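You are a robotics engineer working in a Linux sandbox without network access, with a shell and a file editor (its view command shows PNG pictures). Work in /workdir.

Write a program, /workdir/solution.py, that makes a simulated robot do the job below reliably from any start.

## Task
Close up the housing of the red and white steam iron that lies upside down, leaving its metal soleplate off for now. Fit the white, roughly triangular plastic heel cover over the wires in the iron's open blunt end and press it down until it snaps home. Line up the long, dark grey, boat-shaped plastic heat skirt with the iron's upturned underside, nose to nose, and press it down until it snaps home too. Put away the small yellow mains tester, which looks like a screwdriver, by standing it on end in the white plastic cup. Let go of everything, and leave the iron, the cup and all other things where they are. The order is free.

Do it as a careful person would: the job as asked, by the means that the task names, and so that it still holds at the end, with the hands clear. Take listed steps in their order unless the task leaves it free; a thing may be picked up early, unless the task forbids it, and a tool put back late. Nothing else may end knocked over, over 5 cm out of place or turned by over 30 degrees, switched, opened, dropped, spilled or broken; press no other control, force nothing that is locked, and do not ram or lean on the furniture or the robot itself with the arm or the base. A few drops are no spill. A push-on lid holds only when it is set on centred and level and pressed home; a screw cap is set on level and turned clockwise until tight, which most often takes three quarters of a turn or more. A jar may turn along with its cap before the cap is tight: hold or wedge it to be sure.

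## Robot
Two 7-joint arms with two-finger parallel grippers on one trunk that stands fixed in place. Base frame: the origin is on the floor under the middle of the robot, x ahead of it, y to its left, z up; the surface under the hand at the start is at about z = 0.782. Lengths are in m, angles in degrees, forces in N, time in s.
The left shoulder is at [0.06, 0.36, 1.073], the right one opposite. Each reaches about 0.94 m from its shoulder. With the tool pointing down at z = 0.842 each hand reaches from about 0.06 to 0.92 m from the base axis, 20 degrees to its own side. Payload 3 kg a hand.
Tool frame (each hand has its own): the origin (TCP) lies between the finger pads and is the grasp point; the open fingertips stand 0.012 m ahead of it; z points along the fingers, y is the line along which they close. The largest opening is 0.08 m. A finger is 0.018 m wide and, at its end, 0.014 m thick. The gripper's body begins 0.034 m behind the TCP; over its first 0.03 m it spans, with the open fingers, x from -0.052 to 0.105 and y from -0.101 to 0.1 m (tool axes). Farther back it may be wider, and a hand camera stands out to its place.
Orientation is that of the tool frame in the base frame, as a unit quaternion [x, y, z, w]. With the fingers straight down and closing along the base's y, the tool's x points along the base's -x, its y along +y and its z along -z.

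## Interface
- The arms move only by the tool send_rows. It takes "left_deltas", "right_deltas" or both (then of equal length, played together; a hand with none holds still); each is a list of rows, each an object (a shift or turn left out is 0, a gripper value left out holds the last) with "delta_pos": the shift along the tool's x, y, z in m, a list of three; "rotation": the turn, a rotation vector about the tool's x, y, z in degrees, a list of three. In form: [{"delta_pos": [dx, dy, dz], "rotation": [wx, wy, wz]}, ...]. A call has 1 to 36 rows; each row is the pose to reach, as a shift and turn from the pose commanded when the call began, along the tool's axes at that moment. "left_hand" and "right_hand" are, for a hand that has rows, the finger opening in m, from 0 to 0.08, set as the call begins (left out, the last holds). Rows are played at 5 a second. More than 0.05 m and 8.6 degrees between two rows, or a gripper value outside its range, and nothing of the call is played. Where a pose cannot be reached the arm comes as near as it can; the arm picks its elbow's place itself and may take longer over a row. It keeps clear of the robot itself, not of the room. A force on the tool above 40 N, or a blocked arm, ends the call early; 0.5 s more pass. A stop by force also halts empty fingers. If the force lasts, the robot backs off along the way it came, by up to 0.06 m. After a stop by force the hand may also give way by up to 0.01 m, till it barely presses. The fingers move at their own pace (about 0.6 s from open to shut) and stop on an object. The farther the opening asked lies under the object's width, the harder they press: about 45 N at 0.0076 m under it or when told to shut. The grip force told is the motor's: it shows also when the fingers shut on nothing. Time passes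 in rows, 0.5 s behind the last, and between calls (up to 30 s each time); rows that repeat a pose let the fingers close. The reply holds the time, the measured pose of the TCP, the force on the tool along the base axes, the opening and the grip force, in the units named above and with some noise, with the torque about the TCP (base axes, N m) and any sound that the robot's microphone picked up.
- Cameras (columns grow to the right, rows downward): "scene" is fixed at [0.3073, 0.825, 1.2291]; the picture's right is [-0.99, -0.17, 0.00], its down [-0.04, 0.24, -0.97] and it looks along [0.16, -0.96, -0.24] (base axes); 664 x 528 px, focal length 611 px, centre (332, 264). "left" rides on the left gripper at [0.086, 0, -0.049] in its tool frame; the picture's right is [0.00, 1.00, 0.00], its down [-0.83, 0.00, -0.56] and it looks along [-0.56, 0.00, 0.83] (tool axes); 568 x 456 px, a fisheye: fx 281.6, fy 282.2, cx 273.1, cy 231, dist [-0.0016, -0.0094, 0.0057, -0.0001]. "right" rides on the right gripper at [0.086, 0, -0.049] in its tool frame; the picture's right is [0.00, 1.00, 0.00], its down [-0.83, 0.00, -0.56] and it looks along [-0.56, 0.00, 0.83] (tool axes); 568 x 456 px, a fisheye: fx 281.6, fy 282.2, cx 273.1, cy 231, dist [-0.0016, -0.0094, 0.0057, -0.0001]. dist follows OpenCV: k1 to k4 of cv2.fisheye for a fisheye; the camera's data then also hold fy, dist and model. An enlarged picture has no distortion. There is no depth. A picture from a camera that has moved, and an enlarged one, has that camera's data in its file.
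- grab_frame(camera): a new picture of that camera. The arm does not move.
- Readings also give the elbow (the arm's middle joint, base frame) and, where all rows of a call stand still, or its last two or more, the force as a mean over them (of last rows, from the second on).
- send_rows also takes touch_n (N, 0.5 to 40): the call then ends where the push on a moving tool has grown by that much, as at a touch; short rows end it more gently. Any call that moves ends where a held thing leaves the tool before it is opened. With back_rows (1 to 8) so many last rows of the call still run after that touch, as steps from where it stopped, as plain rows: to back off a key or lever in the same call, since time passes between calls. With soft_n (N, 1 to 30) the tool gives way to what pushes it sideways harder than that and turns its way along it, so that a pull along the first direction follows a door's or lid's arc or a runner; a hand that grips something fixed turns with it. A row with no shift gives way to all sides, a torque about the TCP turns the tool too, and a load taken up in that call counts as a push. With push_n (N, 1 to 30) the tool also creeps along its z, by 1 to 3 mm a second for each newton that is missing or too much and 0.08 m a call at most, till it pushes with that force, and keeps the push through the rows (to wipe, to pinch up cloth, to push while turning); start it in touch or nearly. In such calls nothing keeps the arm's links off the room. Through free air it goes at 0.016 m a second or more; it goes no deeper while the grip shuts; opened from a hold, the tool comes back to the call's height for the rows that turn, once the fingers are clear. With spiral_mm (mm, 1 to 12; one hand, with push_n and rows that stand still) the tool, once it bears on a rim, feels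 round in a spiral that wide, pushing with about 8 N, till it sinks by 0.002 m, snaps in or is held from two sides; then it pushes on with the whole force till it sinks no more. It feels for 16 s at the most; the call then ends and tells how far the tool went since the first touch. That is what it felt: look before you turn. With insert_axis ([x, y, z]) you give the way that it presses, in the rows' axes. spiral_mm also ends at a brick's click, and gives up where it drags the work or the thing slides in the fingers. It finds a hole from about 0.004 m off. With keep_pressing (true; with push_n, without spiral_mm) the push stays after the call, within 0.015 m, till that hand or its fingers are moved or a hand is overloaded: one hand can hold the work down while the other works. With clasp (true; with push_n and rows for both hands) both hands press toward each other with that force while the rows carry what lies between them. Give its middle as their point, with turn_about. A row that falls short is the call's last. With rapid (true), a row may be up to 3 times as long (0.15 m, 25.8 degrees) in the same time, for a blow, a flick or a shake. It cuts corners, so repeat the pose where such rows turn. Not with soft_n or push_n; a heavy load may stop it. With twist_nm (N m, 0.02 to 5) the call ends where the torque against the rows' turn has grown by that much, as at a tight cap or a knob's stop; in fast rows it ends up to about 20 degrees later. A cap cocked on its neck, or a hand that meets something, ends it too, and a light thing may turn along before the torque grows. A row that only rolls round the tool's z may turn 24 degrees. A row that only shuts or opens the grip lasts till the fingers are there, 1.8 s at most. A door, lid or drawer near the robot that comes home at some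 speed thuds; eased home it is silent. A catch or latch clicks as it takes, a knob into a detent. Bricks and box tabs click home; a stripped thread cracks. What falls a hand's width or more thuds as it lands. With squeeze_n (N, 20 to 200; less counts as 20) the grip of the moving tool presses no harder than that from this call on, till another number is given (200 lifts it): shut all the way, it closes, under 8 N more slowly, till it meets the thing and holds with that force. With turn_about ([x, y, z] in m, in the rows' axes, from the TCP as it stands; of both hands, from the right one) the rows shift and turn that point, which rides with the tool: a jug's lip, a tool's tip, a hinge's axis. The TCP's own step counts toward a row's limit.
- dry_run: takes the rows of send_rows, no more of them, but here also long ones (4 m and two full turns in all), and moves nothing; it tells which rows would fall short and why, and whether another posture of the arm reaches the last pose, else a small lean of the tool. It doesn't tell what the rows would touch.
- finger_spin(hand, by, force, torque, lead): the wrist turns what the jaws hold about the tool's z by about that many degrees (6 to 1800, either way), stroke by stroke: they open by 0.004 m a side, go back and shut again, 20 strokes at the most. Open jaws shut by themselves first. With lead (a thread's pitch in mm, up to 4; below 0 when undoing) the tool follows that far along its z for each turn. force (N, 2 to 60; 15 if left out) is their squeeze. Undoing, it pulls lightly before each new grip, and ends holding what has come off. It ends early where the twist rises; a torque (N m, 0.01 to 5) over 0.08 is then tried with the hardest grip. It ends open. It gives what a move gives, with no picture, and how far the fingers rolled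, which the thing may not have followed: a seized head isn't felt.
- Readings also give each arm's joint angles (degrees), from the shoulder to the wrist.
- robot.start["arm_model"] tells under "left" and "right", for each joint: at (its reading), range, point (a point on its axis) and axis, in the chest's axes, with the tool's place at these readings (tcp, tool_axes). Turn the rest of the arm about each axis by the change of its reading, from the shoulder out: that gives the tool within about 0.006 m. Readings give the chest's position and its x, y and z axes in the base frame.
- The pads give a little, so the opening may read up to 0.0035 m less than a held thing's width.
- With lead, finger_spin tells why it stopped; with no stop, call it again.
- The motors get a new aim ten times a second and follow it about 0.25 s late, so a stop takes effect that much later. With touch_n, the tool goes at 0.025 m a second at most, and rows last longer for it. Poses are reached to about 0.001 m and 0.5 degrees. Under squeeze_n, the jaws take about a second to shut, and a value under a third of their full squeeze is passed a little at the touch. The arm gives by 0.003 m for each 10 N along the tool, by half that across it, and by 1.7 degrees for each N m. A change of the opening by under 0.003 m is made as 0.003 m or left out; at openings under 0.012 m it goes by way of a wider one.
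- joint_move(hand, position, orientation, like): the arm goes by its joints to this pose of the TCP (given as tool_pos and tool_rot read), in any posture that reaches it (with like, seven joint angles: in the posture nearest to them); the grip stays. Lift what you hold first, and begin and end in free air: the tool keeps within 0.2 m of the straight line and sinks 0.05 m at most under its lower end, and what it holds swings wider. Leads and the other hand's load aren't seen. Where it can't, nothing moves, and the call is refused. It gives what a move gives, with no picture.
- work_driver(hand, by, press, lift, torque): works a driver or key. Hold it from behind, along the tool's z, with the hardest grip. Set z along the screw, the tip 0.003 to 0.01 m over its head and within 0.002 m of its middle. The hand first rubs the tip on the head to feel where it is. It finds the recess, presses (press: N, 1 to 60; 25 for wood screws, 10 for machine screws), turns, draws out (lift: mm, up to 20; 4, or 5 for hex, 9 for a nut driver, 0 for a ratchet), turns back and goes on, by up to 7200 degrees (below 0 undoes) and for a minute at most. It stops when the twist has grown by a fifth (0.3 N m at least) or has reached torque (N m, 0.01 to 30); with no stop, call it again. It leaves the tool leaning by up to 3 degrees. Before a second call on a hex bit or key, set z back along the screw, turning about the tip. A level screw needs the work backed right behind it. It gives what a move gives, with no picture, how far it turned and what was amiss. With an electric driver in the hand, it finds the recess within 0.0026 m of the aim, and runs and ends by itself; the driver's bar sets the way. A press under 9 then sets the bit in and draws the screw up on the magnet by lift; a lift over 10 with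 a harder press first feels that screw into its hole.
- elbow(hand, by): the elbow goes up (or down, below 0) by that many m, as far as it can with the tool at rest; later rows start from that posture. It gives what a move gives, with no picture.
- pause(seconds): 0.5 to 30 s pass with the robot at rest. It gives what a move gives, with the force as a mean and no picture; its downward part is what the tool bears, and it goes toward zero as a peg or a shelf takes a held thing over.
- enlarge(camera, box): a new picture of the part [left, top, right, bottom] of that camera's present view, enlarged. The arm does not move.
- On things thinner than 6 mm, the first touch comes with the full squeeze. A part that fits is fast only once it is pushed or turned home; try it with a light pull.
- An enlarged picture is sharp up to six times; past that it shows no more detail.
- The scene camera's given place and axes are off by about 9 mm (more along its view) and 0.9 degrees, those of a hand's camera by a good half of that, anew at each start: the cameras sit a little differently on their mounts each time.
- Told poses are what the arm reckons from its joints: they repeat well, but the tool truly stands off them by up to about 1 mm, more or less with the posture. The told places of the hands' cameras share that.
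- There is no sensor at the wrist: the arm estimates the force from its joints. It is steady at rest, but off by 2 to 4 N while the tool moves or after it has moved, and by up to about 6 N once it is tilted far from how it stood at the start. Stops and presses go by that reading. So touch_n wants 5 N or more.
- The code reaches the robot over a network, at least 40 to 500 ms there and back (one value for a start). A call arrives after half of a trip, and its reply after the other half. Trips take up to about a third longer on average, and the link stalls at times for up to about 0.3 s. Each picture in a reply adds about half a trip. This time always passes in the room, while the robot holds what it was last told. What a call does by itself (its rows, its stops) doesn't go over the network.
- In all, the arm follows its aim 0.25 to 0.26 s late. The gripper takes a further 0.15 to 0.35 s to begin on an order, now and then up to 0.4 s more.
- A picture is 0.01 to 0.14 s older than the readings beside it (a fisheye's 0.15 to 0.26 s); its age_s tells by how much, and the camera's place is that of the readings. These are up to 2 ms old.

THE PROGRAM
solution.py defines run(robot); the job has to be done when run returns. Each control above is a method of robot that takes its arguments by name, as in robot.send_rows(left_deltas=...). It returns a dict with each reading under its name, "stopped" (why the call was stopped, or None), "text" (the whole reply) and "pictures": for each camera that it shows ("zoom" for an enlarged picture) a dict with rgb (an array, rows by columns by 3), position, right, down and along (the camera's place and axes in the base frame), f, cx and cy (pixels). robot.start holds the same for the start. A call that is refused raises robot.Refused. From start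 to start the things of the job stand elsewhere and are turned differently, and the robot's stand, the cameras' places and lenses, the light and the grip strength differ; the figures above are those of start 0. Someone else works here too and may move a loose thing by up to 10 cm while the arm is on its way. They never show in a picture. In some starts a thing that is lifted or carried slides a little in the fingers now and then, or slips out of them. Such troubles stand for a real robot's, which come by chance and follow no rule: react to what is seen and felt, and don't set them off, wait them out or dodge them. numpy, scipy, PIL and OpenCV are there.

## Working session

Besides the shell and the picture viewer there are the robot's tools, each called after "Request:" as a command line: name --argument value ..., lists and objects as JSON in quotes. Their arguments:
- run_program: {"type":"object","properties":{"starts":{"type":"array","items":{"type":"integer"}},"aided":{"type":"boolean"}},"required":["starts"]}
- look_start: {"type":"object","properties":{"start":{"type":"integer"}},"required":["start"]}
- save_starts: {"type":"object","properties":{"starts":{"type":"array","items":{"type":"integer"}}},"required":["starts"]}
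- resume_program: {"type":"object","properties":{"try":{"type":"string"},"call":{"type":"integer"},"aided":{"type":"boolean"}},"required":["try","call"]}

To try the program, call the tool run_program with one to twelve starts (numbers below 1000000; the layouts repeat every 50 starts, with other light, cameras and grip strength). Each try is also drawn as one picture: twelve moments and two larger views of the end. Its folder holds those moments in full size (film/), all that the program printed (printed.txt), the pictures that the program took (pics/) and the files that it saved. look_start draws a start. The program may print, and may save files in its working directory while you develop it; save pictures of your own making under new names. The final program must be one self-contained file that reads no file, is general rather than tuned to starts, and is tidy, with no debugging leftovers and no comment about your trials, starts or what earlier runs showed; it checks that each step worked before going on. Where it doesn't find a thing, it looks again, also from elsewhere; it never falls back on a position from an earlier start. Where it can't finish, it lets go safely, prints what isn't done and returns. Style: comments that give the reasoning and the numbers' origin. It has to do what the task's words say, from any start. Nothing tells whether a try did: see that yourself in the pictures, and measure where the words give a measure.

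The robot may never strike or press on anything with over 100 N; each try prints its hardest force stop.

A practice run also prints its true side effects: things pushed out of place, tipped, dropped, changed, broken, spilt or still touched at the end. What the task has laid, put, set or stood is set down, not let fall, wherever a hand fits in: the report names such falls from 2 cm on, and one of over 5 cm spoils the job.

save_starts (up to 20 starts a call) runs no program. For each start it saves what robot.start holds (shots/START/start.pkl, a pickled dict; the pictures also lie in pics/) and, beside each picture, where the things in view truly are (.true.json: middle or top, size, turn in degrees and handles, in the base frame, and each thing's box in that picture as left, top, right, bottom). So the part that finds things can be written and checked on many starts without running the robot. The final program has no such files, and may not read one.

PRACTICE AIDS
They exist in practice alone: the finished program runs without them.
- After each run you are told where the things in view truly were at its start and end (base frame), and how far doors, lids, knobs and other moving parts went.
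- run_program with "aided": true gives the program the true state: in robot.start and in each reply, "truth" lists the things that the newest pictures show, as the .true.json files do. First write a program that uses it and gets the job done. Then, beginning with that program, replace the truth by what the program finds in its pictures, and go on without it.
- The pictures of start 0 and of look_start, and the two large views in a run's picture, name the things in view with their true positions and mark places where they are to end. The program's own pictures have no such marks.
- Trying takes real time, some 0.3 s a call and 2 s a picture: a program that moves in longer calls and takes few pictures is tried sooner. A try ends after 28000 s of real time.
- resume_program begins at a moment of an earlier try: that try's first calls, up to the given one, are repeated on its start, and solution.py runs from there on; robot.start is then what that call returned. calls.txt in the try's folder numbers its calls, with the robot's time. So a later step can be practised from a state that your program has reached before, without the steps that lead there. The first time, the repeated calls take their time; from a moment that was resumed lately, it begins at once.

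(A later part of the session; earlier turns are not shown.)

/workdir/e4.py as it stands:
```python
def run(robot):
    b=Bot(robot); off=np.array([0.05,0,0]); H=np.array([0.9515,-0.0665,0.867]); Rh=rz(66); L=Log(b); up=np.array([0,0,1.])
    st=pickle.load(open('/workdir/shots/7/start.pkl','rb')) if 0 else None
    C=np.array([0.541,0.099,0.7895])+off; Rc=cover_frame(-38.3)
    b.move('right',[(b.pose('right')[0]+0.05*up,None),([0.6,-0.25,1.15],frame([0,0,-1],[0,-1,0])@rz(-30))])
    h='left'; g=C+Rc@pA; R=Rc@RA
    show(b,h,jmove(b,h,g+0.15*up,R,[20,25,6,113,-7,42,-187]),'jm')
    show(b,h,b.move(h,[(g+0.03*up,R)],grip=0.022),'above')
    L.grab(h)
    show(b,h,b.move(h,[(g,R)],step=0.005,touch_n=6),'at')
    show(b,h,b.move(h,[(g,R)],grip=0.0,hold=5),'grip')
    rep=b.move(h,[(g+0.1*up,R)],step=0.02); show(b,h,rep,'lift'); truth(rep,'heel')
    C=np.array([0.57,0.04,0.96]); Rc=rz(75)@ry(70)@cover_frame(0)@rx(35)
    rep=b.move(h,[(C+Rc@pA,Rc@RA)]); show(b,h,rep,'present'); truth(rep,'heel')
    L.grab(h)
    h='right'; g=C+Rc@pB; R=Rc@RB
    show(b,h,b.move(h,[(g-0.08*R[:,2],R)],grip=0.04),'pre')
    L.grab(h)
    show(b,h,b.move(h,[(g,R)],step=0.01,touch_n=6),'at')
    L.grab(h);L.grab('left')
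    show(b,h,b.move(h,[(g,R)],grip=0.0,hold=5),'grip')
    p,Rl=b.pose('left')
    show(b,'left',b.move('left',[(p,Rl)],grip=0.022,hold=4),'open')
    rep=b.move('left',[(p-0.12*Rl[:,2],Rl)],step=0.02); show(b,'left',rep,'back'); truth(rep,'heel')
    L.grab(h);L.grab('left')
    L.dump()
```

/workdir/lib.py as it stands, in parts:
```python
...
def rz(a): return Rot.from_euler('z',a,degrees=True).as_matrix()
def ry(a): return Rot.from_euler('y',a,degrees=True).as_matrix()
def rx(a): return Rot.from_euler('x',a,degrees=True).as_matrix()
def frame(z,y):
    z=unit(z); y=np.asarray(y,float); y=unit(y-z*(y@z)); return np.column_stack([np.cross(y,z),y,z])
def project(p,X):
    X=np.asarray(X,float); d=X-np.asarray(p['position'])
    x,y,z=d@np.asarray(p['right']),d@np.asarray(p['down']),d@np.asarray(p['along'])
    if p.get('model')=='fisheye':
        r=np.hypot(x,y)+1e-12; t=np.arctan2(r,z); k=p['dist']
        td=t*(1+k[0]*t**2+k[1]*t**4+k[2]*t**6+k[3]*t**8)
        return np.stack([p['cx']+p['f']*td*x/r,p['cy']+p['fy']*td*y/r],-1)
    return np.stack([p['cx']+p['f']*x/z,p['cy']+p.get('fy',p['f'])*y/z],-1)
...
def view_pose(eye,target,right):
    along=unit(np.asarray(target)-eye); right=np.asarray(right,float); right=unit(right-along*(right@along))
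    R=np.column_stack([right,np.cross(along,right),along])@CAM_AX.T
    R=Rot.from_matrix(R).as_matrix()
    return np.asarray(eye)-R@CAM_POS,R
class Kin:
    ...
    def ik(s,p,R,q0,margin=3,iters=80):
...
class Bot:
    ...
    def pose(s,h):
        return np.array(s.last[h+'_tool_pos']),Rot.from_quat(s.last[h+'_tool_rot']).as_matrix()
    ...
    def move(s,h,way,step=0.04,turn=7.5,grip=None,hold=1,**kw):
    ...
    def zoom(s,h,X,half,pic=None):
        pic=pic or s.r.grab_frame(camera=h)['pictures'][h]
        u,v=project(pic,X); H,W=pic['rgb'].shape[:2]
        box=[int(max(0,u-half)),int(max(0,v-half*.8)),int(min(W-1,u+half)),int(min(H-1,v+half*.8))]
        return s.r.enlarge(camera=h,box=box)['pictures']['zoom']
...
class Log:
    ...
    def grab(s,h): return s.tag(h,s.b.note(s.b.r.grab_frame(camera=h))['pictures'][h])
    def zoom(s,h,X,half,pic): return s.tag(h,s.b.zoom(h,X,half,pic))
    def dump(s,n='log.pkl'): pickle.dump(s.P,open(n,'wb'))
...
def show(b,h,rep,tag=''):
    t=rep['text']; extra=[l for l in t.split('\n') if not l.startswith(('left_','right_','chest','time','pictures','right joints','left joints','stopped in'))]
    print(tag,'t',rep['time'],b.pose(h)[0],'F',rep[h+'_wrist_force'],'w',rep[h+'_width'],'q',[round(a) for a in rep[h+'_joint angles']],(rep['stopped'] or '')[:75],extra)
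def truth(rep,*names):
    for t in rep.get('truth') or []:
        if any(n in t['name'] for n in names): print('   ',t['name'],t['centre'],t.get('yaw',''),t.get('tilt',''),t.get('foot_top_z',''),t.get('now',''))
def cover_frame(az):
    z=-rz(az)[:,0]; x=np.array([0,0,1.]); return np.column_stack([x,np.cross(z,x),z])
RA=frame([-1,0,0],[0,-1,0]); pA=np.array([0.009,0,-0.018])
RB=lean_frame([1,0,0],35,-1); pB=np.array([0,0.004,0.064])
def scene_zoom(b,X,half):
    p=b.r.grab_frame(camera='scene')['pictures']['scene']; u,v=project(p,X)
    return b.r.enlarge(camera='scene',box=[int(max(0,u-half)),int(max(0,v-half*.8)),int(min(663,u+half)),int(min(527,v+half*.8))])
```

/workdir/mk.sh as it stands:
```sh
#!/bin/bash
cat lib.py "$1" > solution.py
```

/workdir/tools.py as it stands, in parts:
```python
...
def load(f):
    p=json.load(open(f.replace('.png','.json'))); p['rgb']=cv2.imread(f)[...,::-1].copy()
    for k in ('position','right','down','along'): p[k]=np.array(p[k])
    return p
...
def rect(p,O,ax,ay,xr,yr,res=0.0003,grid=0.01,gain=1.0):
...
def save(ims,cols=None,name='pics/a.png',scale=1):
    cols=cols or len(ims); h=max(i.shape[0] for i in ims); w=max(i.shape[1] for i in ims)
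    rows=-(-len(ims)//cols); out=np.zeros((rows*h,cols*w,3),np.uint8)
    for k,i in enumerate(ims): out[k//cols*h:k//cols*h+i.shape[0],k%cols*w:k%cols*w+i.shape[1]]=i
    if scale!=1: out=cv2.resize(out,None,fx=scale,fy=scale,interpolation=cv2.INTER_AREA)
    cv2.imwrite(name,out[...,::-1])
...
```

Request:
resume_program --try "runs/009_start7" --call 24 --aided true

```text
start 7: the program ran to its end; ended at 89 s after 19 calls; force stops 0; side effects: none; picture: runs/010_start7/film.png
truly, at the start (base frame, m): steam iron housing middle [0.951, -0.066, 0.867], turned 66.0 degrees; yellow mains tester middle [0.536, -0.13, 0.788], turned -90.0 degrees; plastic cup middle [0.392, -0.096, 0.83], turned 134.0 degrees; iron heel cover middle [0.591, 0.099, 0.789], turned -56.0 degrees; red steam seal middle [0.783, 0.062, 0.809], turned -90.0 degrees; bit case lid middle [0.829, 0.1, 0.819], turned to -0.0 degrees (shut 0.0, open 165.0); screwdriver bit case middle [0.826, 0.108, 0.81], turned -63.0 degrees; iron heat skirt middle [0.932, -0.034, 0.941], turned 57.0 degrees; large fibre router front antenna middle [0.864, 0.371, 0.838], turned to 4.4 degrees (shut 4.0, open 95.0); large fibre router middle [0.935, 0.296, 0.831], turned -40.0 degrees; iron soleplate middle [0.763, -0.135, 0.815], turned 147.0 degrees
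truly, at the end (base frame, m): steam iron housing middle [0.952, -0.067, 0.867], turned 66.0 degrees; yellow mains tester middle [0.536, -0.13, 0.788], turned -90.0 degrees; plastic cup middle [0.392, -0.096, 0.83], turned 134.0 degrees; iron heel cover middle [0.591, 0.099, 0.789], turned -56.0 degrees; red steam seal middle [0.783, 0.062, 0.809], turned -90.0 degrees; small screw middle [0.794, 0.046, 0.809], turned 120.0 degrees; size two star driver bit middle [0.816, 0.139, 0.813], turned -63.0 degrees; size one cross driver bit middle [0.823, 0.15, 0.813], turned -63.0 degrees; size two cross driver bit middle [0.828, 0.14, 0.813], turned -63.0 degrees; size one slotted driver bit middle [0.83, 0.159, 0.813], turned -63.0 degrees; size four star driver bit middle [0.826, 0.119, 0.813], turned -63.0 degrees; bit case lid middle [0.829, 0.1, 0.819], turned to -0.0 degrees (shut 0.0, open 165.0); size three cross driver bit middle [0.833, 0.13, 0.813], turned -63.0 degrees; size five star driver bit middle [0.832, 0.109, 0.813], turned -63.0 degrees; screwdriver bit case middle [0.826, 0.108, 0.81], turned -63.0 degrees; size three slotted driver bit middle [0.84, 0.139, 0.813], turned -63.0 degrees
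truly, parts that move: bit case lid turns from 0 (shut) to 165 (open) degrees: -0 at the start, -0 to -0 on the way, -0 at the end; large fibre router front antenna turns from 4 (shut) to 95 (open) degrees: 4.4 at the start, 4.4 to 4.4 on the way, 4.4 at the end; skirt's neutral contact slides from 0 (shut) to 2 (open) mm: -0 at the start, -0 to -0 on the way, -0 at the end; skirt's live contact slides from 0 (shut) to 2 (open) mm: -0 at the start, -0 to -0 on the way, -0 at the end; steel terminal screw turns from 0 (shut) to 1080 (open) degrees: 0 at the start, 0 to 0 on the way, 0 at the end; pliers handle turns from 0 (shut) to 32 (open) degrees: 0 at the start, 0 to 0 on the way, 0 at the end; brass terminal screw turns from 0 (shut) to 1080 (open) degrees: 360 at the start, 360 to 360 on the way, 360 at the end; iron thermostat dial turns from 0 (shut) to 240 (open) degrees: 0 at the start, 0 to 0 on the way, 0 at the end
jm t 59.9 [0.6054 0.088  0.9482] F [0.7, 1.9, -0.6] w 0.0799 q [16, 19, 12, 113, -5, 49, -188]  []
above t 61.4 [0.6051 0.0866 0.8287] F [-0.4, 1.0, -0.5] w 0.0223 q [18, 31, 9, 114, -8, 35, -187]  []
at t 64.1 [0.6048 0.0885 0.7986] F [1.2, 1.2, 0.6] w 0.0223 q [18, 35, 8, 113, -9, 33, -186]  []
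grip t 66.0 [0.6055 0.0871 0.7986] F [0.6, 1.6, 0.4] w 0.0 q [18, 35, 8, 113, -9, 33, -186]  []
lift t 67.9 [0.6042 0.089  0.8981] F [0.2, 1.1, -0.9] w 0.0 q [15, 23, 12, 115, -6, 42, -188]  []
    iron heel cover [0.591, 0.099, 0.789] -56.0 90 [0.782, 0.797] 
present t 73.1 [0.5637 0.0558 0.9492] F [-1.3, -2.8, 1.5] w 0.0 q [3, 24, 12, 117, 73, 72, -103]  []
    iron heel cover [0.591, 0.099, 0.789] -56.0 90 [0.782, 0.797] 
pre t 75.7 [ 0.5892 -0.0129  1.0865] F [-0.5, 2.2, 0.5] w 0.04 q [-2, 9, 34, 112, 12, 48, -142]  []
at t 80.2 [0.5981 0.0132 1.0113] F [0.3, 1.3, -0.7] w 0.04 q [2, 18, 33, 113, 6, 37, -138]  []
grip t 82.8 [0.5974 0.0127 1.0111] F [0.0, 1.8, -0.7] w 0.0 q [1, 18, 33, 113, 6, 37, -138]  []
open t 84.9 [0.5637 0.0558 0.9491] F [-1.3, -2.2, 2.0] w 0.022 q [3, 24, 12, 117, 72, 72, -103]  []
back t 88.0 [0.5932 0.1648 0.9911] F [-1.3, -3.9, 1.7] w 0.022 q [-5, 22, 7, 114, 64, 83, -101]  []
    iron heel cover [0.591, 0.099, 0.789] -56.0 90 [0.782, 0.797]
```

```bash
cd /workdir; sed -n 24,32p runs/010_start7/calls.txt | tr '\n' ';'; python3 - <<'E'
from tools import *
P=pickle.load(open('runs/010_start7/log.pkl','rb'))
p=P[0]; im=p['rgb'].copy()
for z in (0.793,0.785):
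    u,v=project(p,[0.6051,0.088,z]); cv2.circle(im,(int(u),int(v)),3,(255,0,0),1)
save([im])
E
```

```text
24 51.3 s enlarge;25 54.8 s send_rows;26 59.9 s joint_move;27 61.4 s send_rows;28 61.7 s grab_frame;29 64.1 s send_rows;30 66.0 s send_rows;31 67.9 s send_rows;32 73.1 s send_rows;
```

View /workdir/pics/a.png

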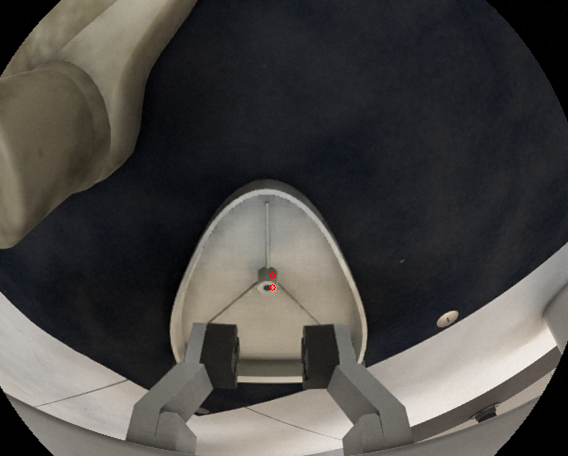

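```bash
cd /workdir; cat > m2.py <<'E'
from tools import *
Z,F,Z6=pickle.load(open('m1.pkl','rb'))
C=np.array([0.541,0.099,0.7935]); Rc=cover_frame(-38.3)
res=0.0002
for i in (8,10):
    im=rect(Z[i],C,Rc[:,1],Rc[:,2],(-0.07,0.07),(-0.07,0.07),res,grid=0); g=im.mean(2); m=g>100
    o=[]
    for z in (-60,-55,-50,-40,-30,-20,-10,0,10,20,30,40,50,60):
        r=np.nonzero(m[int((70-z)/0.2)])[0]
        if len(r): o.append((z,round((r.min()*0.2-70),1),round(r.max()*0.2-70,1)))
    print(o); r=np.nonzero(m[:,350])[0]; print(70-r.min()*.2,70-r.max()*.2)
E
python3 m2.py | sed 's/np.float64//g'
```

```text
[(-60, (-7.6), (7.8)), (-55, (-14.2), (14.4)), (-50, (-18.6), (18.6)), (-40, (-25.4), (25.2)), (-30, (-31.0), (30.6)), (-20, (-36.4), (35.8)), (-10, (-41.2), (40.8)), (0, (-45.6), (45.0)), (10, (-49.2), (48.4)), (20, (-52.0), (51.2)), (30, (-54.0), (53.0)), (40, (-55.2), (54.2)), (50, (-56.0), (55.0)), (60, (-61.4), (59.8))]
64.0 -62.20000000000002
[(-60, (-7.6), (8.0)), (-55, (-14.2), (14.6)), (-50, (-18.8), (18.8)), (-40, (-25.4), (25.4)), (-30, (-30.8), (30.8)), (-20, (-36.2), (36.0)), (-10, (-41.2), (41.0)), (0, (-45.6), (45.2)), (10, (-49.2), (48.6)), (20, (-51.6), (51.4)), (30, (-53.6), (53.2)), (40, (-55.0), (54.4)), (50, (-55.8), (55.2)), (60, (-70.0), (60.6))]
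67.8 -62.20000000000002
```

```bash
cd /workdir
sed -i 's/^RA=frame.*/RA=frame([-1,0,0],[0,np.cos(np.radians(26.5)),np.sin(np.radians(26.5))]); pA=np.array([0.0085,-0.038,-0.015])/' lib.py
cat > s2.py <<'E'
from lib import *
st=pickle.load(open('shots/7/start.pkl','rb')); kl=Kin(st,'left'); kr=Kin(st,'right')
print(RA)
Rc=cover_frame(-38.3); print(kl.ik([0.591,0.099,0.789]+Rc@pA,Rc@RA,kl.at)[0].round())
res=[]
for C in ([0.56,0.04,0.92],):
 C=np.array(C)
 for beta in (45,60,75,90):
  for az in (45,60,75,90,105):
   for roll in (0,10,20,35,50):
     Rc=rz(az)@ry(beta)@cover_frame(0)@rx(roll)
     ql,el=kl.ik(C+Rc@pA,Rc@RA,np.array([15,25,5,115,30,40,20.])); qr,er=kr.ik(C+Rc@pB,Rc@RB,np.array([15,25,5,110,0,45,-130.]))
     m=min(np.minimum(q-k.lo,k.hi-q).min() for q,k in ((ql,kl),(qr,kr)))
     res.append((m-1e4*(el+er>0.001)-0.3*max(abs(ql[2]),abs(qr[2])),C[0],beta,az,roll,ql.round().astype(int),qr.round().astype(int),(Rc@RB)[:,2].round(2)))
res.sort(key=lambda r:-r[0])
for r in res[:10]: print(round(r[0]),*r[1:])
E
python3 s2.py
```

```text
[[ 0.          0.         -1.        ]
 [-0.44619781  0.89493436  0.        ]
 [ 0.89493436  0.44619781  0.        ]]
[ 23.  34.   7. 115.  -7.  31.  23.]
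51 0.56 90 90 10 [ -4  38  17 116  94  76  63] [  36   15    4  117  -33   32 -115] [ 0.42  0.   -0.91]
51 0.56 90 75 0 [ -2  43  15 104  80  84  61] [ 47  15  -4 117 -49  39 -85] [ 0.55 -0.15 -0.82]
47 0.56 90 90 0 [ -5  38  18 115  94  76  54] [ 44  14  -4 121 -52  27 -96] [ 0.57  0.   -0.82]
47 0.56 75 60 0 [ 6 43 10 95 63 86 69] [ 51  13 -10 122 -56  33 -58] [ 0.6  -0.1  -0.79]
45 0.56 75 75 0 [  3  36  12 107  75  74  66] [ 49  12 -12 125 -60  20 -69] [ 0.61  0.06 -0.79]
45 0.56 75 45 0 [ 8 51  9 79 53 98 71] [ 53  15  -8 117 -50  46 -50] [ 0.56 -0.26 -0.79]
45 0.56 90 75 10 [ -1  44  14 104  80  85  70] [ 40  17   1 114 -34  40 -99] [ 0.41 -0.11 -0.91]
44 0.56 90 60 0 [ 1 51 14 90 68 95 67] [ 49  18  -4 111 -44  50 -75] [ 0.5  -0.29 -0.82]
43 0.56 90 105 10 [ -7  33  22 125 111  70  54] [  31   15    7  120  -28   25 -133] [ 0.41  0.11 -0.91]
43 0.56 90 105 20 [ -6  34  21 125 111  70  63] [  27   19   12  112  -16   37 -145] [ 0.25  0.07 -0.97]
```

```bash
cd /workdir; sed -i 's/\[20,25,6,113,-7,42,-187\]/[20,25,6,113,-7,42,23]/; s/C=np.array(\[0.57,0.04,0.96\]); Rc=rz(75)@ry(70)@cover_frame(0)@rx(35)/C=np.array([0.56,0.04,0.94]); Rc=rz(75)@ry(70)@cover_frame(0)@rx(15)/' e4.py; ./mk.sh e4.py
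```

```text
(no output)
```

Request:
resume_program --try "runs/009_start7" --call 24 --aided true

```text
start 7: the program ran to its end; ended at 85 s after 19 calls; force stops 0; side effects: heel cover is still touched; picture: runs/011_start7/film.png
truly, at the start (base frame, m): steam iron housing middle [0.951, -0.066, 0.867], turned 66.0 degrees; yellow mains tester middle [0.536, -0.13, 0.788], turned -90.0 degrees; plastic cup middle [0.392, -0.096, 0.83], turned 134.0 degrees; iron heel cover middle [0.591, 0.099, 0.789], turned -56.0 degrees; red steam seal middle [0.783, 0.062, 0.809], turned -90.0 degrees; bit case lid middle [0.829, 0.1, 0.819], turned to -0.0 degrees (shut 0.0, open 165.0); screwdriver bit case middle [0.826, 0.108, 0.81], turned -63.0 degrees; iron heat skirt middle [0.932, -0.034, 0.941], turned 57.0 degrees; large fibre router front antenna middle [0.864, 0.371, 0.838], turned to 4.4 degrees (shut 4.0, open 95.0); large fibre router middle [0.935, 0.296, 0.831], turned -40.0 degrees; iron soleplate middle [0.763, -0.135, 0.815], turned 147.0 degrees
truly, at the end (base frame, m): steam iron housing middle [0.952, -0.067, 0.867], turned 66.0 degrees; yellow mains tester middle [0.536, -0.13, 0.788], turned -90.0 degrees; plastic cup middle [0.392, -0.096, 0.83], turned 134.0 degrees; iron heel cover middle [0.565, 0.038, 0.941], turned 75.0 degrees; red steam seal middle [0.783, 0.062, 0.809], turned -90.0 degrees; small screw middle [0.794, 0.046, 0.809], turned 120.0 degrees; bit case lid middle [0.829, 0.1, 0.819], turned to -0.0 degrees (shut 0.0, open 165.0); screwdriver bit case middle [0.826, 0.108, 0.81], turned -63.0 degrees; black cord clamp middle [0.85, 0.033, 0.808], turned -49.0 degrees; iron soleplate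 middle [0.763, -0.135, 0.815], turned 147.0 degrees; large fibre router front antenna middle [0.864, 0.371, 0.838], turned to 4.4 degrees (shut 4.0, open 95.0); skirt screw middle [0.952, 0.141, 0.81], turned 165.0 degrees; large fibre router middle [0.935, 0.296, 0.831], turned -40.0 degrees; brass terminal screw middle [0.839, -0.16, 0.823], turned to 360.0 degrees (shut 0.0, open 1080.0); steel terminal screw middle [0.817, -0.193, 0.823], turned to 0.0 degrees (shut 0.0, open 1080.0); power adapter box middle [0.93, 0.302, 0.797], turned -40.0 degrees
truly, parts that move: bit case lid turns from 0 (shut) to 165 (open) degrees: -0 at the start, -0 to -0 on the way, -0 at the end; large fibre router front antenna turns from 4 (shut) to 95 (open) degrees: 4.4 at the start, 4.4 to 4.4 on the way, 4.4 at the end; skirt's neutral contact slides from 0 (shut) to 2 (open) mm: -0 at the start, -0 to -0 on the way, -0 at the end; skirt's live contact slides from 0 (shut) to 2 (open) mm: -0 at the start, -0 to -0 on the way, -0 at the end; brass terminal screw turns from 0 (shut) to 1080 (open) degrees: 360 at the start, 360 to 360 on the way, 360 at the end; steel terminal screw turns from 0 (shut) to 1080 (open) degrees: 0 at the start, 0 to 0 on the way, 0 at the end; pliers handle turns from 0 (shut) to 32 (open) degrees: 0 at the start, 0 to 0 on the way, 0 at the end
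jm t 56.7 [0.5799 0.0594 0.9478] F [-0.7, 2.2, -0.2] w 0.0799 q [21, 17, 10, 115, -4, 48, 21]  []
above t 58.3 [0.5784 0.0597 0.828 ] F [-0.5, 1.5, -0.5] w 0.0223 q [22, 30, 8, 116, -7, 34, 23]  []
at t 60.9 [0.5793 0.0602 0.7983] F [-0.3, 1.7, 1.9] w 0.0223 q [22, 34, 8, 116, -8, 31, 24]  []
grip t 62.8 [0.579  0.0593 0.7977] F [0.3, 1.2, -0.1] w 0.004 q [22, 34, 8, 115, -8, 32, 23]  []
lift t 64.9 [0.579  0.0605 0.8977] F [0.8, 0.2, -2.0] w 0.004 q [21, 22, 10, 116, -5, 42, 22]  []
    iron heel cover [0.587, 0.099, 0.89] 126.0 90 [0.882, 0.897] 
present t 69.7 [0.5965 0.047  0.9203] F [-1.4, -3.1, 0.9] w 0.004 q [2, 32, 14, 110, 71, 70, 84]  []
    iron heel cover [0.564, 0.039, 0.942] 75.0 28 [0.864, 1.019] 
pre t 72.5 [ 0.533  -0.0022  1.0692] F [1.3, 2.0, -0.7] w 0.04 q [-8, -3, 45, 132, -6, 23, -120]  []
at t 77.0 [0.566  0.0159 0.9986] F [0.8, 2.5, 0.7] w 0.04 q [-7, 14, 42, 126, -36, 19, -97]  []
grip t 79.6 [0.5665 0.016  0.9996] F [0.3, 4.5, 0.4] w 0.0148 q [-7, 14, 42, 125, -36, 19, -98]  []
open t 81.7 [0.5967 0.0474 0.9198] F [-0.8, -4.3, 2.4] w 0.022 q [2, 32, 14, 110, 71, 70, 84]  []
back t 83.8 [0.6238 0.1547 0.9627] F [-1.7, -2.7, 2.4] w 0.022 q [-5, 29, 9, 108, 64, 81, 86]  []
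    iron heel cover [0.564, 0.038, 0.941] 75.0 29 [0.864, 1.018]
```

```bash
cd /workdir; tail -1 runs/011_start7/calls.txt
cat > e5.py <<'E'
def run(robot):
    b=Bot(robot); H=np.array([0.9515,-0.0665,0.867]); Rh=rz(66); L=Log(b); up=np.array([0,0,1.])
    h='right'; p,R=b.pose(h)
    C=np.array([0.5645,0.038,0.941]); Rc=rz(75)@ry(70)@cover_frame(0)@rx(20.7)
    pin,Rin=Rc.T@(p-C),Rc.T@R; print(pin,Rin)
    tool=lambda v:(H+Rh@(np.array(v)+pin),Rh@Rin)
    b.move('left',[([0.55,0.35,1.1],frame([0,0,-1],[0,1,0]))])
    rep=b.move(h,[(p+0.08*up,None),tool([-0.16,0.007,0.08])]); show(b,h,rep,'over')
    rep=b.move(h,[tool([-0.16,0.007,0.01])],step=0.01); show(b,h,rep,'near')
    def tr(rep):
        for t in rep['truth']:
            if 'heel' in t['name'] or 'iron housing' in t['name']: print('   ',t['name'],((t['centre']-H)@Rh*1000).round(1),t['yaw'],t['tilt'],t['foot_top_z'])
    tr(scene_zoom(b,H+Rh@[-0.14,0,0],60))
    k=Kin({**robot.start,'arm_model':ARM},'left'); e=H+Rh@[-0.15,0.33,0.12]; t=H+Rh@[-0.14,0.01,0.01]
    p,R=view_pose(e,t,np.cross([0,0,1],t-e))
    show(b,'left',b.move('left',[(p+0.05*up,R),(p,R)]),'watch')
    pic=L.grab('left'); L.zoom('left',t,70,pic); L.grab(h); tr(b.last)
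    L.dump()
E
python3 - <<'E'
import pickle
st=pickle.load(open('/workdir/shots/7/start.pkl','rb'))
s=open('/workdir/e5.py').read().replace("k=Kin({**robot.start,'arm_model':ARM},'left'); ","")
open('/workdir/e5.py','w').write(s)
E
./mk.sh e5.py
```

```text
43 84.4 s grab_frame
```

Request:
resume_program --try "runs/011_start7" --call 43 --aided true

```text
start 7: the program ran to its end; ended at 97 s after 9 calls; force stops 0; side effects: none; picture: runs/012_start7/film.png
truly, at the start (base frame, m): steam iron housing middle [0.951, -0.066, 0.867], turned 66.0 degrees; yellow mains tester middle [0.536, -0.13, 0.788], turned -90.0 degrees; plastic cup middle [0.392, -0.096, 0.83], turned 134.0 degrees; iron heel cover middle [0.591, 0.099, 0.789], turned -56.0 degrees; red steam seal middle [0.783, 0.062, 0.809], turned -90.0 degrees; bit case lid middle [0.829, 0.1, 0.819], turned to -0.0 degrees (shut 0.0, open 165.0); screwdriver bit case middle [0.826, 0.108, 0.81], turned -63.0 degrees; iron heat skirt middle [0.932, -0.034, 0.941], turned 57.0 degrees; large fibre router front antenna middle [0.864, 0.371, 0.838], turned to 4.4 degrees (shut 4.0, open 95.0); large fibre router middle [0.935, 0.296, 0.831], turned -40.0 degrees; iron soleplate middle [0.763, -0.135, 0.815], turned 147.0 degrees
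truly, at the end (base frame, m): steam iron housing middle [0.952, -0.067, 0.867], turned 66.0 degrees; yellow mains tester middle [0.536, -0.13, 0.788], turned -90.0 degrees; plastic cup middle [0.392, -0.096, 0.83], turned 134.0 degrees; skirt's neutral contact middle [0.899, -0.121, 0.933], slid to -0.0 (shut 0.0, open 0.002); skirt's live contact middle [0.936, -0.137, 0.933], slid to -0.0 (shut 0.0, open 0.002); steel terminal screw middle [0.817, -0.193, 0.823], turned to 0.0 degrees (shut 0.0, open 1080.0); brass terminal screw middle [0.839, -0.16, 0.823], turned to 360.0 degrees (shut 0.0, open 1080.0); long red screwdriver middle [0.833, -0.239, 0.816], turned -87.0 degrees; green screwdriver middle [0.901, -0.275, 0.821], turned -80.0 degrees; iron soleplate middle [0.763, -0.135, 0.815], turned 147.0 degrees; iron heat skirt middle [0.954, -0.047, 0.941], turned 66.0 degrees; small screw middle [0.826, -0.327, 0.809], turned -140.0 degrees; ceramic bead middle [1.006, -0.184, 0.808], turned -78.0 degrees; ceramic bead middle [1.006, -0.164, 0.808], turned -43.0 degrees; pliers handle middle [0.872, -0.364, 0.812], turned to 0.0 degrees (shut 0.0, open 32.0); braided iron cord middle [0.947, -0.044, 0.825]
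truly, parts that move: bit case lid turns from 0 (shut) to 165 (open) degrees: -0 at the start, -0 to -0 on the way, -0 at the end; large fibre router front antenna turns from 4 (shut) to 95 (open) degrees: 4.4 at the start, 4.4 to 4.4 on the way, 4.4 at the end; skirt's neutral contact slides from 0 (shut) to 2 (open) mm: -0 at the start, -0 to -0 on the way, -0 at the end; skirt's live contact slides from 0 (shut) to 2 (open) mm: -0 at the start, -0 to -0 on the way, -0 at the end; pliers handle turns from 0 (shut) to 32 (open) degrees: 0 at the start, 0 to 0 on the way, 0 at the end; steel terminal screw turns from 0 (shut) to 1080 (open) degrees: 0 at the start, 0 to 0 on the way, 0 at the end; brass terminal screw turns from 0 (shut) to 1080 (open) degrees: 360 at the start, 360 to 360 on the way, 360 at the end
[0.0018858  0.01411474 0.061621  ] [[-0.00594229 -0.99997959  0.00234609]
 [-0.7589354   0.0029822  -0.6511591 ]
 [ 0.65113881 -0.00564991 -0.75893763]]
over t 89.7 [ 0.8678 -0.2034  1.0084] F [1.4, 2.3, 0.0] w 0.0 q [-1, 43, 20, 76, -59, 41, -106]  []
near t 92.1 [ 0.8682 -0.2018  0.9385] F [1.7, 2.2, 1.6] w 0.0 q [1, 48, 16, 76, -64, 36, -100]  []
    steam iron housing [-0.3 -0.7  0. ] 66.0 0 [0.806, 0.928]
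watch t 96.0 [ 0.675  -0.0862  1.0513] F [-0.6, 0.8, 0.5] w 0.022 q [24, 26, 13, 98, -32, 26, 38]  ['left hand out of reach, approached as far as the arm can: row 12 (row 12: the arm would meet the other arm; short by 0.021 m and 2.0 degrees)']
    steam iron housing [-0.3 -0.7  0. ] 66.0 0 [0.806, 0.928]
```

```bash
cd /workdir; tail -10 runs/012_start7/calls.txt | tr '\n' ';'; ls runs/012_start7/film; python3 - <<'E'
from tools import *
fs=sorted(glob.glob('runs/012_start7/film/*.png'))
P=pickle.load(open('runs/011_start7/log.pkl','rb'))
save([cv2.imread(f)[...,::-1] for f in fs[-4:]]+[P[-2]['rgb'],P[-3]['rgb']],3,scale=0.8)
E
```

```text
43 82.8 s grab_frame;44 86.2 s send_rows;45 89.7 s send_rows;46 92.1 s send_rows;47 92.3 s grab_frame;48 92.6 s enlarge;49 96.0 s send_rows;50 96.2 s grab_frame;51 96.6 s enlarge;52 96.9 s grab_frame;00_51s.png
01_57s.png
02_57s.png
03_63s.png
04_68s.png
05_76s.png
06_76s.png
07_82s.png
08_90s.png
09_92s.png
10_92s.png
11_97s.png
```

View /workdir/pics/a.png

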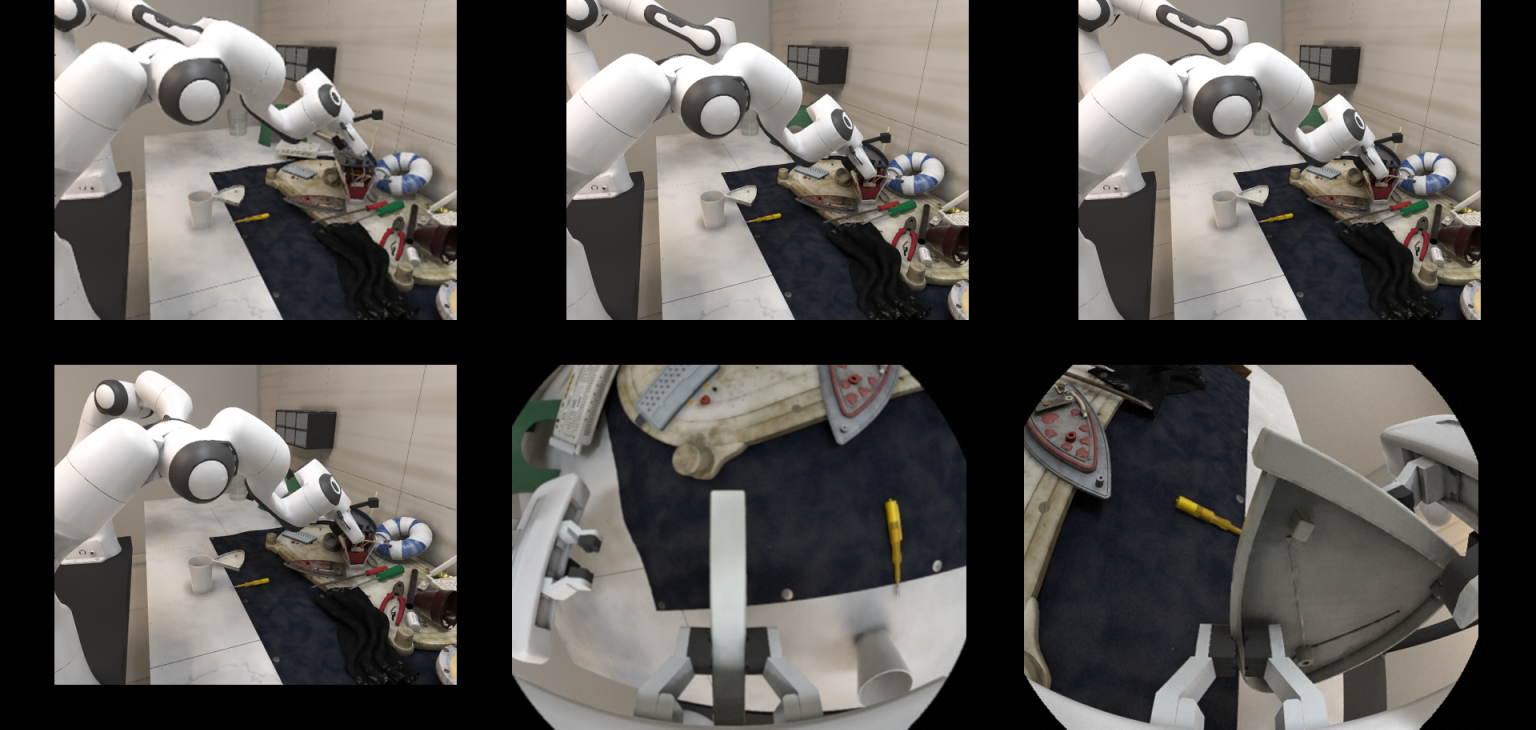

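```bash
cd /workdir; paste runs/011_start7/calls.txt runs/012_start7/calls.txt | sed -n 20,46p; python3 - <<'E'
from tools import *
fs=sorted(glob.glob('runs/012_start7/film/*.png'))
save([cv2.imread(f)[...,::-1][:400,60:570] for f in fs[2:8]],3,scale=0.9)
E
```

```text
20 43.7 s send_rows	20 43.7 s send_rows
21 48.1 s send_rows	21 48.1 s send_rows
22 49.7 s send_rows	22 49.7 s send_rows
23 51.1 s send_rows	23 51.1 s send_rows
24 51.3 s enlarge	24 51.3 s enlarge
25 54.8 s send_rows	25 54.8 s send_rows
26 56.7 s joint_move	26 56.7 s joint_move
27 58.3 s send_rows	27 58.3 s send_rows
28 58.5 s grab_frame	28 58.5 s grab_frame
29 60.9 s send_rows	29 60.9 s send_rows
30 62.8 s send_rows	30 62.8 s send_rows
31 64.9 s send_rows	31 64.9 s send_rows
32 69.7 s send_rows	32 68.3 s send_rows
33 69.9 s grab_frame	33 68.5 s grab_frame
34 72.5 s send_rows	34 71.1 s send_rows
35 72.8 s grab_frame	35 71.4 s grab_frame
36 77.0 s send_rows	36 75.6 s send_rows
37 77.2 s grab_frame	37 75.8 s grab_frame
38 77.6 s grab_frame	38 76.2 s grab_frame
39 79.6 s send_rows	39 78.2 s send_rows
40 81.7 s send_rows	40 80.1 s send_rows
41 83.8 s send_rows	41 82.2 s send_rows
42 84.0 s grab_frame	42 82.4 s grab_frame
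43 84.4 s grab_frame	43 82.8 s grab_frame
	44 86.2 s send_rows
	45 89.7 s send_rows
	46 92.1 s send_rows
```

View /workdir/pics/a.png

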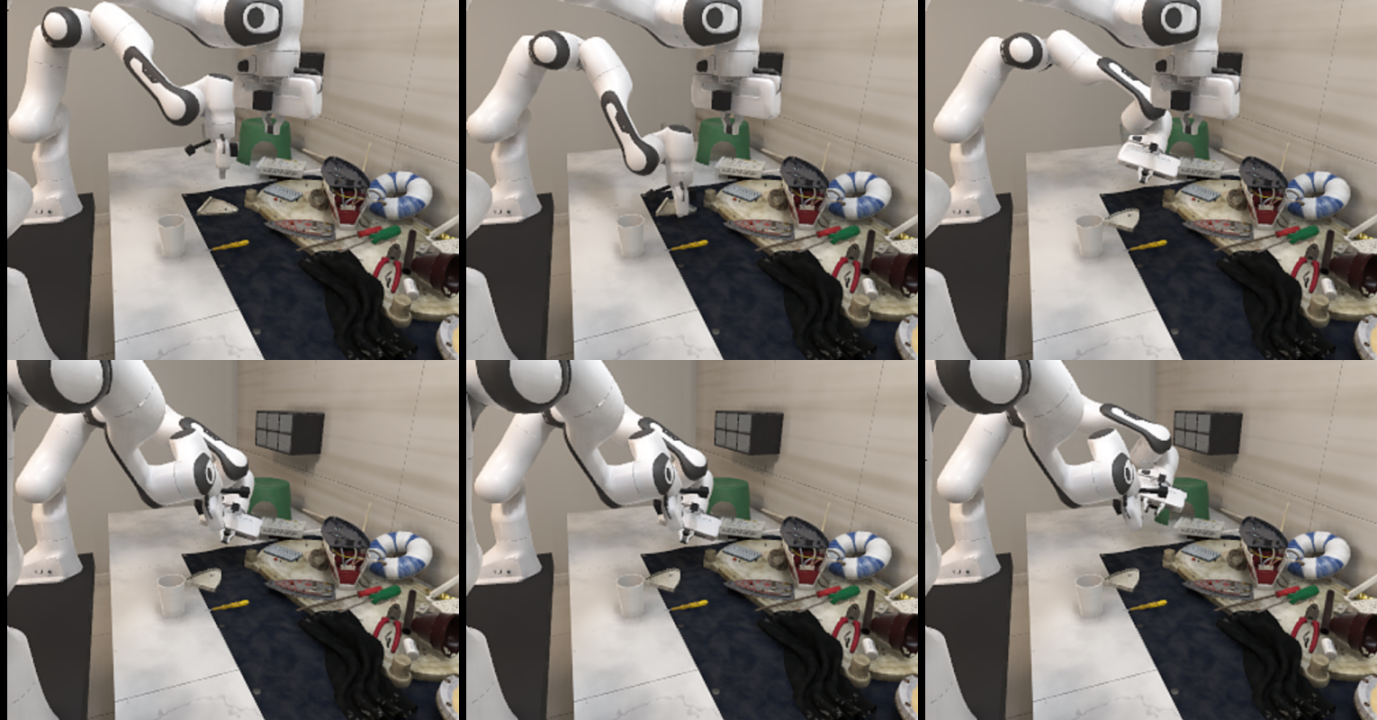

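```bash
cd /workdir
python3 - <<'E'
s=open('/workdir/e5.py').read()
s=s.replace("h='right'; p,R=b.pose(h)","h='right'; p,R=b.pose(h); print(b.last['right_width']); truth(b.last,'heel')\n    if b.last['right_width']<0.01: return")
s=s.replace("e=H+Rh@[-0.15,0.33,0.12]","e=H+Rh@[-0.08,0.40,0.12]")
open('/workdir/e5.py','w').write(s)
E
./mk.sh e5.py
```

```text
(no output)
```

Request:
resume_program --try "runs/011_start7" --call 41 --aided true

```text
start 7: the program ran to its end; ended at 100 s after 9 calls; force stops 0; side effects: heel cover is still touched; picture: runs/013_start7/film.png
truly, at the start (base frame, m): steam iron housing middle [0.951, -0.066, 0.867], turned 66.0 degrees; yellow mains tester middle [0.536, -0.13, 0.788], turned -90.0 degrees; plastic cup middle [0.392, -0.096, 0.83], turned 134.0 degrees; iron heel cover middle [0.591, 0.099, 0.789], turned -56.0 degrees; red steam seal middle [0.783, 0.062, 0.809], turned -90.0 degrees; bit case lid middle [0.829, 0.1, 0.819], turned to -0.0 degrees (shut 0.0, open 165.0); screwdriver bit case middle [0.826, 0.108, 0.81], turned -63.0 degrees; iron heat skirt middle [0.932, -0.034, 0.941], turned 57.0 degrees; large fibre router front antenna middle [0.864, 0.371, 0.838], turned to 4.4 degrees (shut 4.0, open 95.0); large fibre router middle [0.935, 0.296, 0.831], turned -40.0 degrees; iron soleplate middle [0.763, -0.135, 0.815], turned 147.0 degrees
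truly, at the end (base frame, m): steam iron housing middle [0.972, -0.084, 0.867], turned 97.0 degrees; yellow mains tester middle [0.536, -0.13, 0.788], turned -90.0 degrees; plastic cup middle [0.392, -0.096, 0.83], turned 134.0 degrees; iron heel cover middle [0.877, -0.209, 0.876], turned 65.0 degrees; skirt's neutral contact middle [0.955, -0.158, 0.933], slid to -0.0 (shut 0.0, open 0.002); steel terminal screw middle [0.817, -0.193, 0.823], turned to 0.0 degrees (shut 0.0, open 1080.0); brass terminal screw middle [0.839, -0.16, 0.823], turned to 360.0 degrees (shut 0.0, open 1080.0); long red screwdriver middle [0.834, -0.236, 0.816], turned -91.0 degrees; skirt's live contact middle [0.995, -0.153, 0.933], slid to -0.0 (shut 0.0, open 0.002); iron thermostat dial middle [0.968, -0.11, 0.868], turned to 0.0 degrees (shut 0.0, open 240.0); iron heat skirt middle [0.963, -0.066, 0.941], turned 98.0 degrees; green screwdriver middle [0.901, -0.275, 0.821], turned -82.0 degrees; iron soleplate middle [0.763, -0.135, 0.815], turned 147.0 degrees; small screw middle [0.826, -0.327, 0.809], turned -140.0 degrees; pliers handle middle [0.872, -0.364, 0.812], turned to 0.0 degrees (shut 0.0, open 32.0); fan down rod middle [0.973, -0.344, 0.816], turned 130.0 degrees
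truly, parts that move: bit case lid turns from 0 (shut) to 165 (open) degrees: -0 at the start, -0 to -0 on the way, -0 at the end; large fibre router front antenna turns from 4 (shut) to 95 (open) degrees: 4.4 at the start, 4.4 to 4.4 on the way, 4.4 at the end; skirt's neutral contact slides from 0 (shut) to 2 (open) mm: -0 at the start, -0 to -0 on the way, -0 at the end; skirt's live contact slides from 0 (shut) to 2 (open) mm: -0 at the start, -0 to -0 on the way, -0 at the end; pliers handle turns from 0 (shut) to 32 (open) degrees: 0 at the start, 0 to 0 on the way, 0 at the end; old switch rocker turns from -9 (shut) to 9 (open) degrees: -9 at the start, -9 to -9 on the way, -9 at the end; steel terminal screw turns from 0 (shut) to 1080 (open) degrees: 0 at the start, 0 to 0 on the way, 0 at the end; brass terminal screw turns from 0 (shut) to 1080 (open) degrees: 360 at the start, 360 to 360 on the way, 360 at the end
0.0148
    iron heel cover [0.564, 0.038, 0.942] 74.0 30 [0.863, 1.02] 
[0.00084869 0.01461519 0.06092533] [[-5.85628095e-03 -9.99982844e-01  1.22377481e-04]
 [-7.59974531e-01  4.37116156e-03 -6.49938155e-01]
 [ 6.49926470e-01 -3.89922421e-03 -7.59987091e-01]]
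over t 92.0 [ 0.8678 -0.2023  1.0089] F [2.0, 2.7, 1.0] w 0.0148 q [-1, 43, 21, 76, -60, 41, -106]  []
near t 94.5 [ 0.8667 -0.2028  0.9382] F [-0.6, 1.6, 0.6] w 0.0148 q [1, 48, 17, 77, -65, 37, -99]  []
    steam iron housing [ -7.6 -25.8   0. ] 97.0 0 [0.806, 0.928]
    iron heel cover [-159.6   10.5    9. ] 65.0 2 [0.811, 0.941]
watch t 98.6 [ 0.6358 -0.0292  1.0043] F [-0.1, -0.8, 1.2] w 0.0216 q [24, 20, 7, 119, -26, 2, 23]  []
    steam iron housing [ -7.6 -25.8   0. ] 97.0 0 [0.806, 0.928]
    iron heel cover [-160.5   10.1    9. ] 65.0 2 [0.811, 0.941]
```

```bash
cd /workdir; python3 - <<'E'
s=open('/workdir/e5.py').read()
s=s.replace("[(p+0.08*up,None),tool([-0.16,0.007,0.08])]","[(p+0.05*up,None),tool([-0.18,0.2,0.08]),tool([-0.175,0.007,0.08])]").replace("@rx(20.7)","@rx(22)")
open('/workdir/e5.py','w').write(s)
E
./mk.sh e5.py
```

```text
(no output)
```

Request:
resume_program --try "runs/011_start7" --call 41 --aided true

```text
start 7: the program ran to its end; ended at 100 s after 9 calls; force stops 0; side effects: heel cover is still touched; picture: runs/014_start7/film.png
truly, at the start (base frame, m): steam iron housing middle [0.951, -0.066, 0.867], turned 66.0 degrees; yellow mains tester middle [0.536, -0.13, 0.788], turned -90.0 degrees; plastic cup middle [0.392, -0.096, 0.83], turned 134.0 degrees; iron heel cover middle [0.591, 0.099, 0.789], turned -56.0 degrees; red steam seal middle [0.783, 0.062, 0.809], turned -90.0 degrees; bit case lid middle [0.829, 0.1, 0.819], turned to -0.0 degrees (shut 0.0, open 165.0); screwdriver bit case middle [0.826, 0.108, 0.81], turned -63.0 degrees; iron heat skirt middle [0.932, -0.034, 0.941], turned 57.0 degrees; large fibre router front antenna middle [0.864, 0.371, 0.838], turned to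 4.4 degrees (shut 4.0, open 95.0); large fibre router middle [0.935, 0.296, 0.831], turned -40.0 degrees; iron soleplate middle [0.763, -0.135, 0.815], turned 147.0 degrees
truly, at the end (base frame, m): steam iron housing middle [0.952, -0.067, 0.867], turned 66.0 degrees; yellow mains tester middle [0.536, -0.13, 0.788], turned -90.0 degrees; plastic cup middle [0.392, -0.096, 0.83], turned 134.0 degrees; iron heel cover middle [0.879, -0.208, 0.876], turned 66.0 degrees; skirt's neutral contact middle [0.899, -0.121, 0.933], slid to -0.0 (shut 0.0, open 0.002); skirt's live contact middle [0.936, -0.137, 0.933], slid to -0.0 (shut 0.0, open 0.002); steel terminal screw middle [0.817, -0.193, 0.823], turned to 0.0 degrees (shut 0.0, open 1080.0); brass terminal screw middle [0.839, -0.16, 0.823], turned to 360.0 degrees (shut 0.0, open 1080.0); long red screwdriver middle [0.833, -0.239, 0.816], turned -87.0 degrees; green screwdriver middle [0.901, -0.275, 0.821], turned -80.0 degrees; iron soleplate middle [0.763, -0.135, 0.815], turned 147.0 degrees; iron heat skirt middle [0.954, -0.047, 0.941], turned 66.0 degrees; small screw middle [0.826, -0.327, 0.809], turned -140.0 degrees; ceramic bead middle [1.006, -0.184, 0.808], turned -78.0 degrees; ceramic bead middle [1.006, -0.164, 0.808], turned -43.0 degrees; pliers handle middle [0.872, -0.364, 0.812], turned to 0.0 degrees (shut 0.0, open 32.0)
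truly, parts that move: bit case lid turns from 0 (shut) to 165 (open) degrees: -0 at the start, -0 to -0 on the way, -0 at the end; large fibre router front antenna turns from 4 (shut) to 95 (open) degrees: 4.4 at the start, 4.4 to 4.4 on the way, 4.4 at the end; brass terminal screw turns from 0 (shut) to 1080 (open) degrees: 360 at the start, 360 to 360 on the way, 360 at the end; steel terminal screw turns from 0 (shut) to 1080 (open) degrees: 0 at the start, 0 to 0 on the way, 0 at the end; pliers handle turns from 0 (shut) to 32 (open) degrees: 0 at the start, 0 to 0 on the way, 0 at the end; old switch rocker turns from -9 (shut) to 9 (open) degrees: -9 at the start, -9 to -9 on the way, -9 at the end; skirt's neutral contact slides from 0 (shut) to 2 (open) mm: -0 at the start, -0 to -0 on the way, -0 at the end; skirt's live contact slides from 0 (shut) to 2 (open) mm: -0 at the start, -0 to -0 on the way, -0 at the end
0.0148
    iron heel cover [0.564, 0.038, 0.942] 74.0 30 [0.863, 1.02] 
[0.00084869 0.01599366 0.06057807] [[-5.85628095e-03 -9.99982844e-01  1.22377481e-04]
 [-7.45033822e-01  4.28157347e-03 -6.67012948e-01]
 [ 6.67000981e-01 -3.99739058e-03 -7.45046114e-01]]
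over t 92.0 [ 0.8599 -0.2161  1.0087] F [1.6, 2.8, 1.0] w 0.0148 q [-6, 42, 26, 80, -67, 41, -102]  []
near t 94.5 [ 0.8667 -0.2019  0.9381] F [0.9, 1.8, 0.7] w 0.0148 q [-2, 49, 22, 77, -71, 38, -96]  []
    steam iron housing [-0.3 -0.7  0. ] 66.0 0 [0.806, 0.928]
    iron heel cover [-158.3    7.8    9. ] 66.0 1 [0.813, 0.94]
watch t 98.6 [ 0.6356 -0.0295  1.0052] F [-0.1, -1.2, 2.2] w 0.0216 q [24, 20, 7, 119, -27, 1, 23]  []
    steam iron housing [-0.3 -0.7  0. ] 66.0 0 [0.806, 0.928]
    iron heel cover [-158.8    8.7    9. ] 66.0 1 [0.813, 0.94]
```

```bash
cd /workdir; tail -1 runs/014_start7/calls.txt; python3 - <<'E'
from tools import *
fs=sorted(glob.glob('runs/014_start7/pics/*.png'))
save([cv2.imread(f)[...,::-1] for f in [fs[-4],fs[-2],fs[-1]]],3,scale=0.85)
E
cat > e6.py <<'E'
def run(robot):
    b=Bot(robot); H=np.array([0.9515,-0.0665,0.867]); Rh=rz(66); L=Log(b); up=np.array([0,0,1.])
    h='right'; p,R=b.pose(h); u=Rh[:,0]
    def tr(rep):
        for t in rep['truth']:
            if 'heel' in t['name'] or 'iron housing' in t['name']: print('   ',t['name'],((t['centre']-H)@Rh*1000).round(1),t['yaw'],t['tilt'],t['foot_top_z'])
    p=p-0.0015*Rh[:,1]
    rep=b.move(h,[(p+0.013*u,R)],step=0.002,touch_n=5); show(b,h,rep,'in'); tr(rep)
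    pic=L.grab('left'); L.zoom('left',H+Rh@[-0.14,0.01,0.01],50,pic)
    for f in (6,12,20,30):
        p,_=b.pose(h)
        rep=b.move(h,[(p-0.02*up,R)],step=0.002,touch_n=f); show(b,h,rep,'down'); tr(rep)
        if 'snap' in rep['text']: break
    L.zoom('left',H+Rh@[-0.14,0.01,0.01],50,pic); L.grab(h)
    L.dump()
E
./mk.sh e6.py
```

```text
50 99.5 s grab_frame
```

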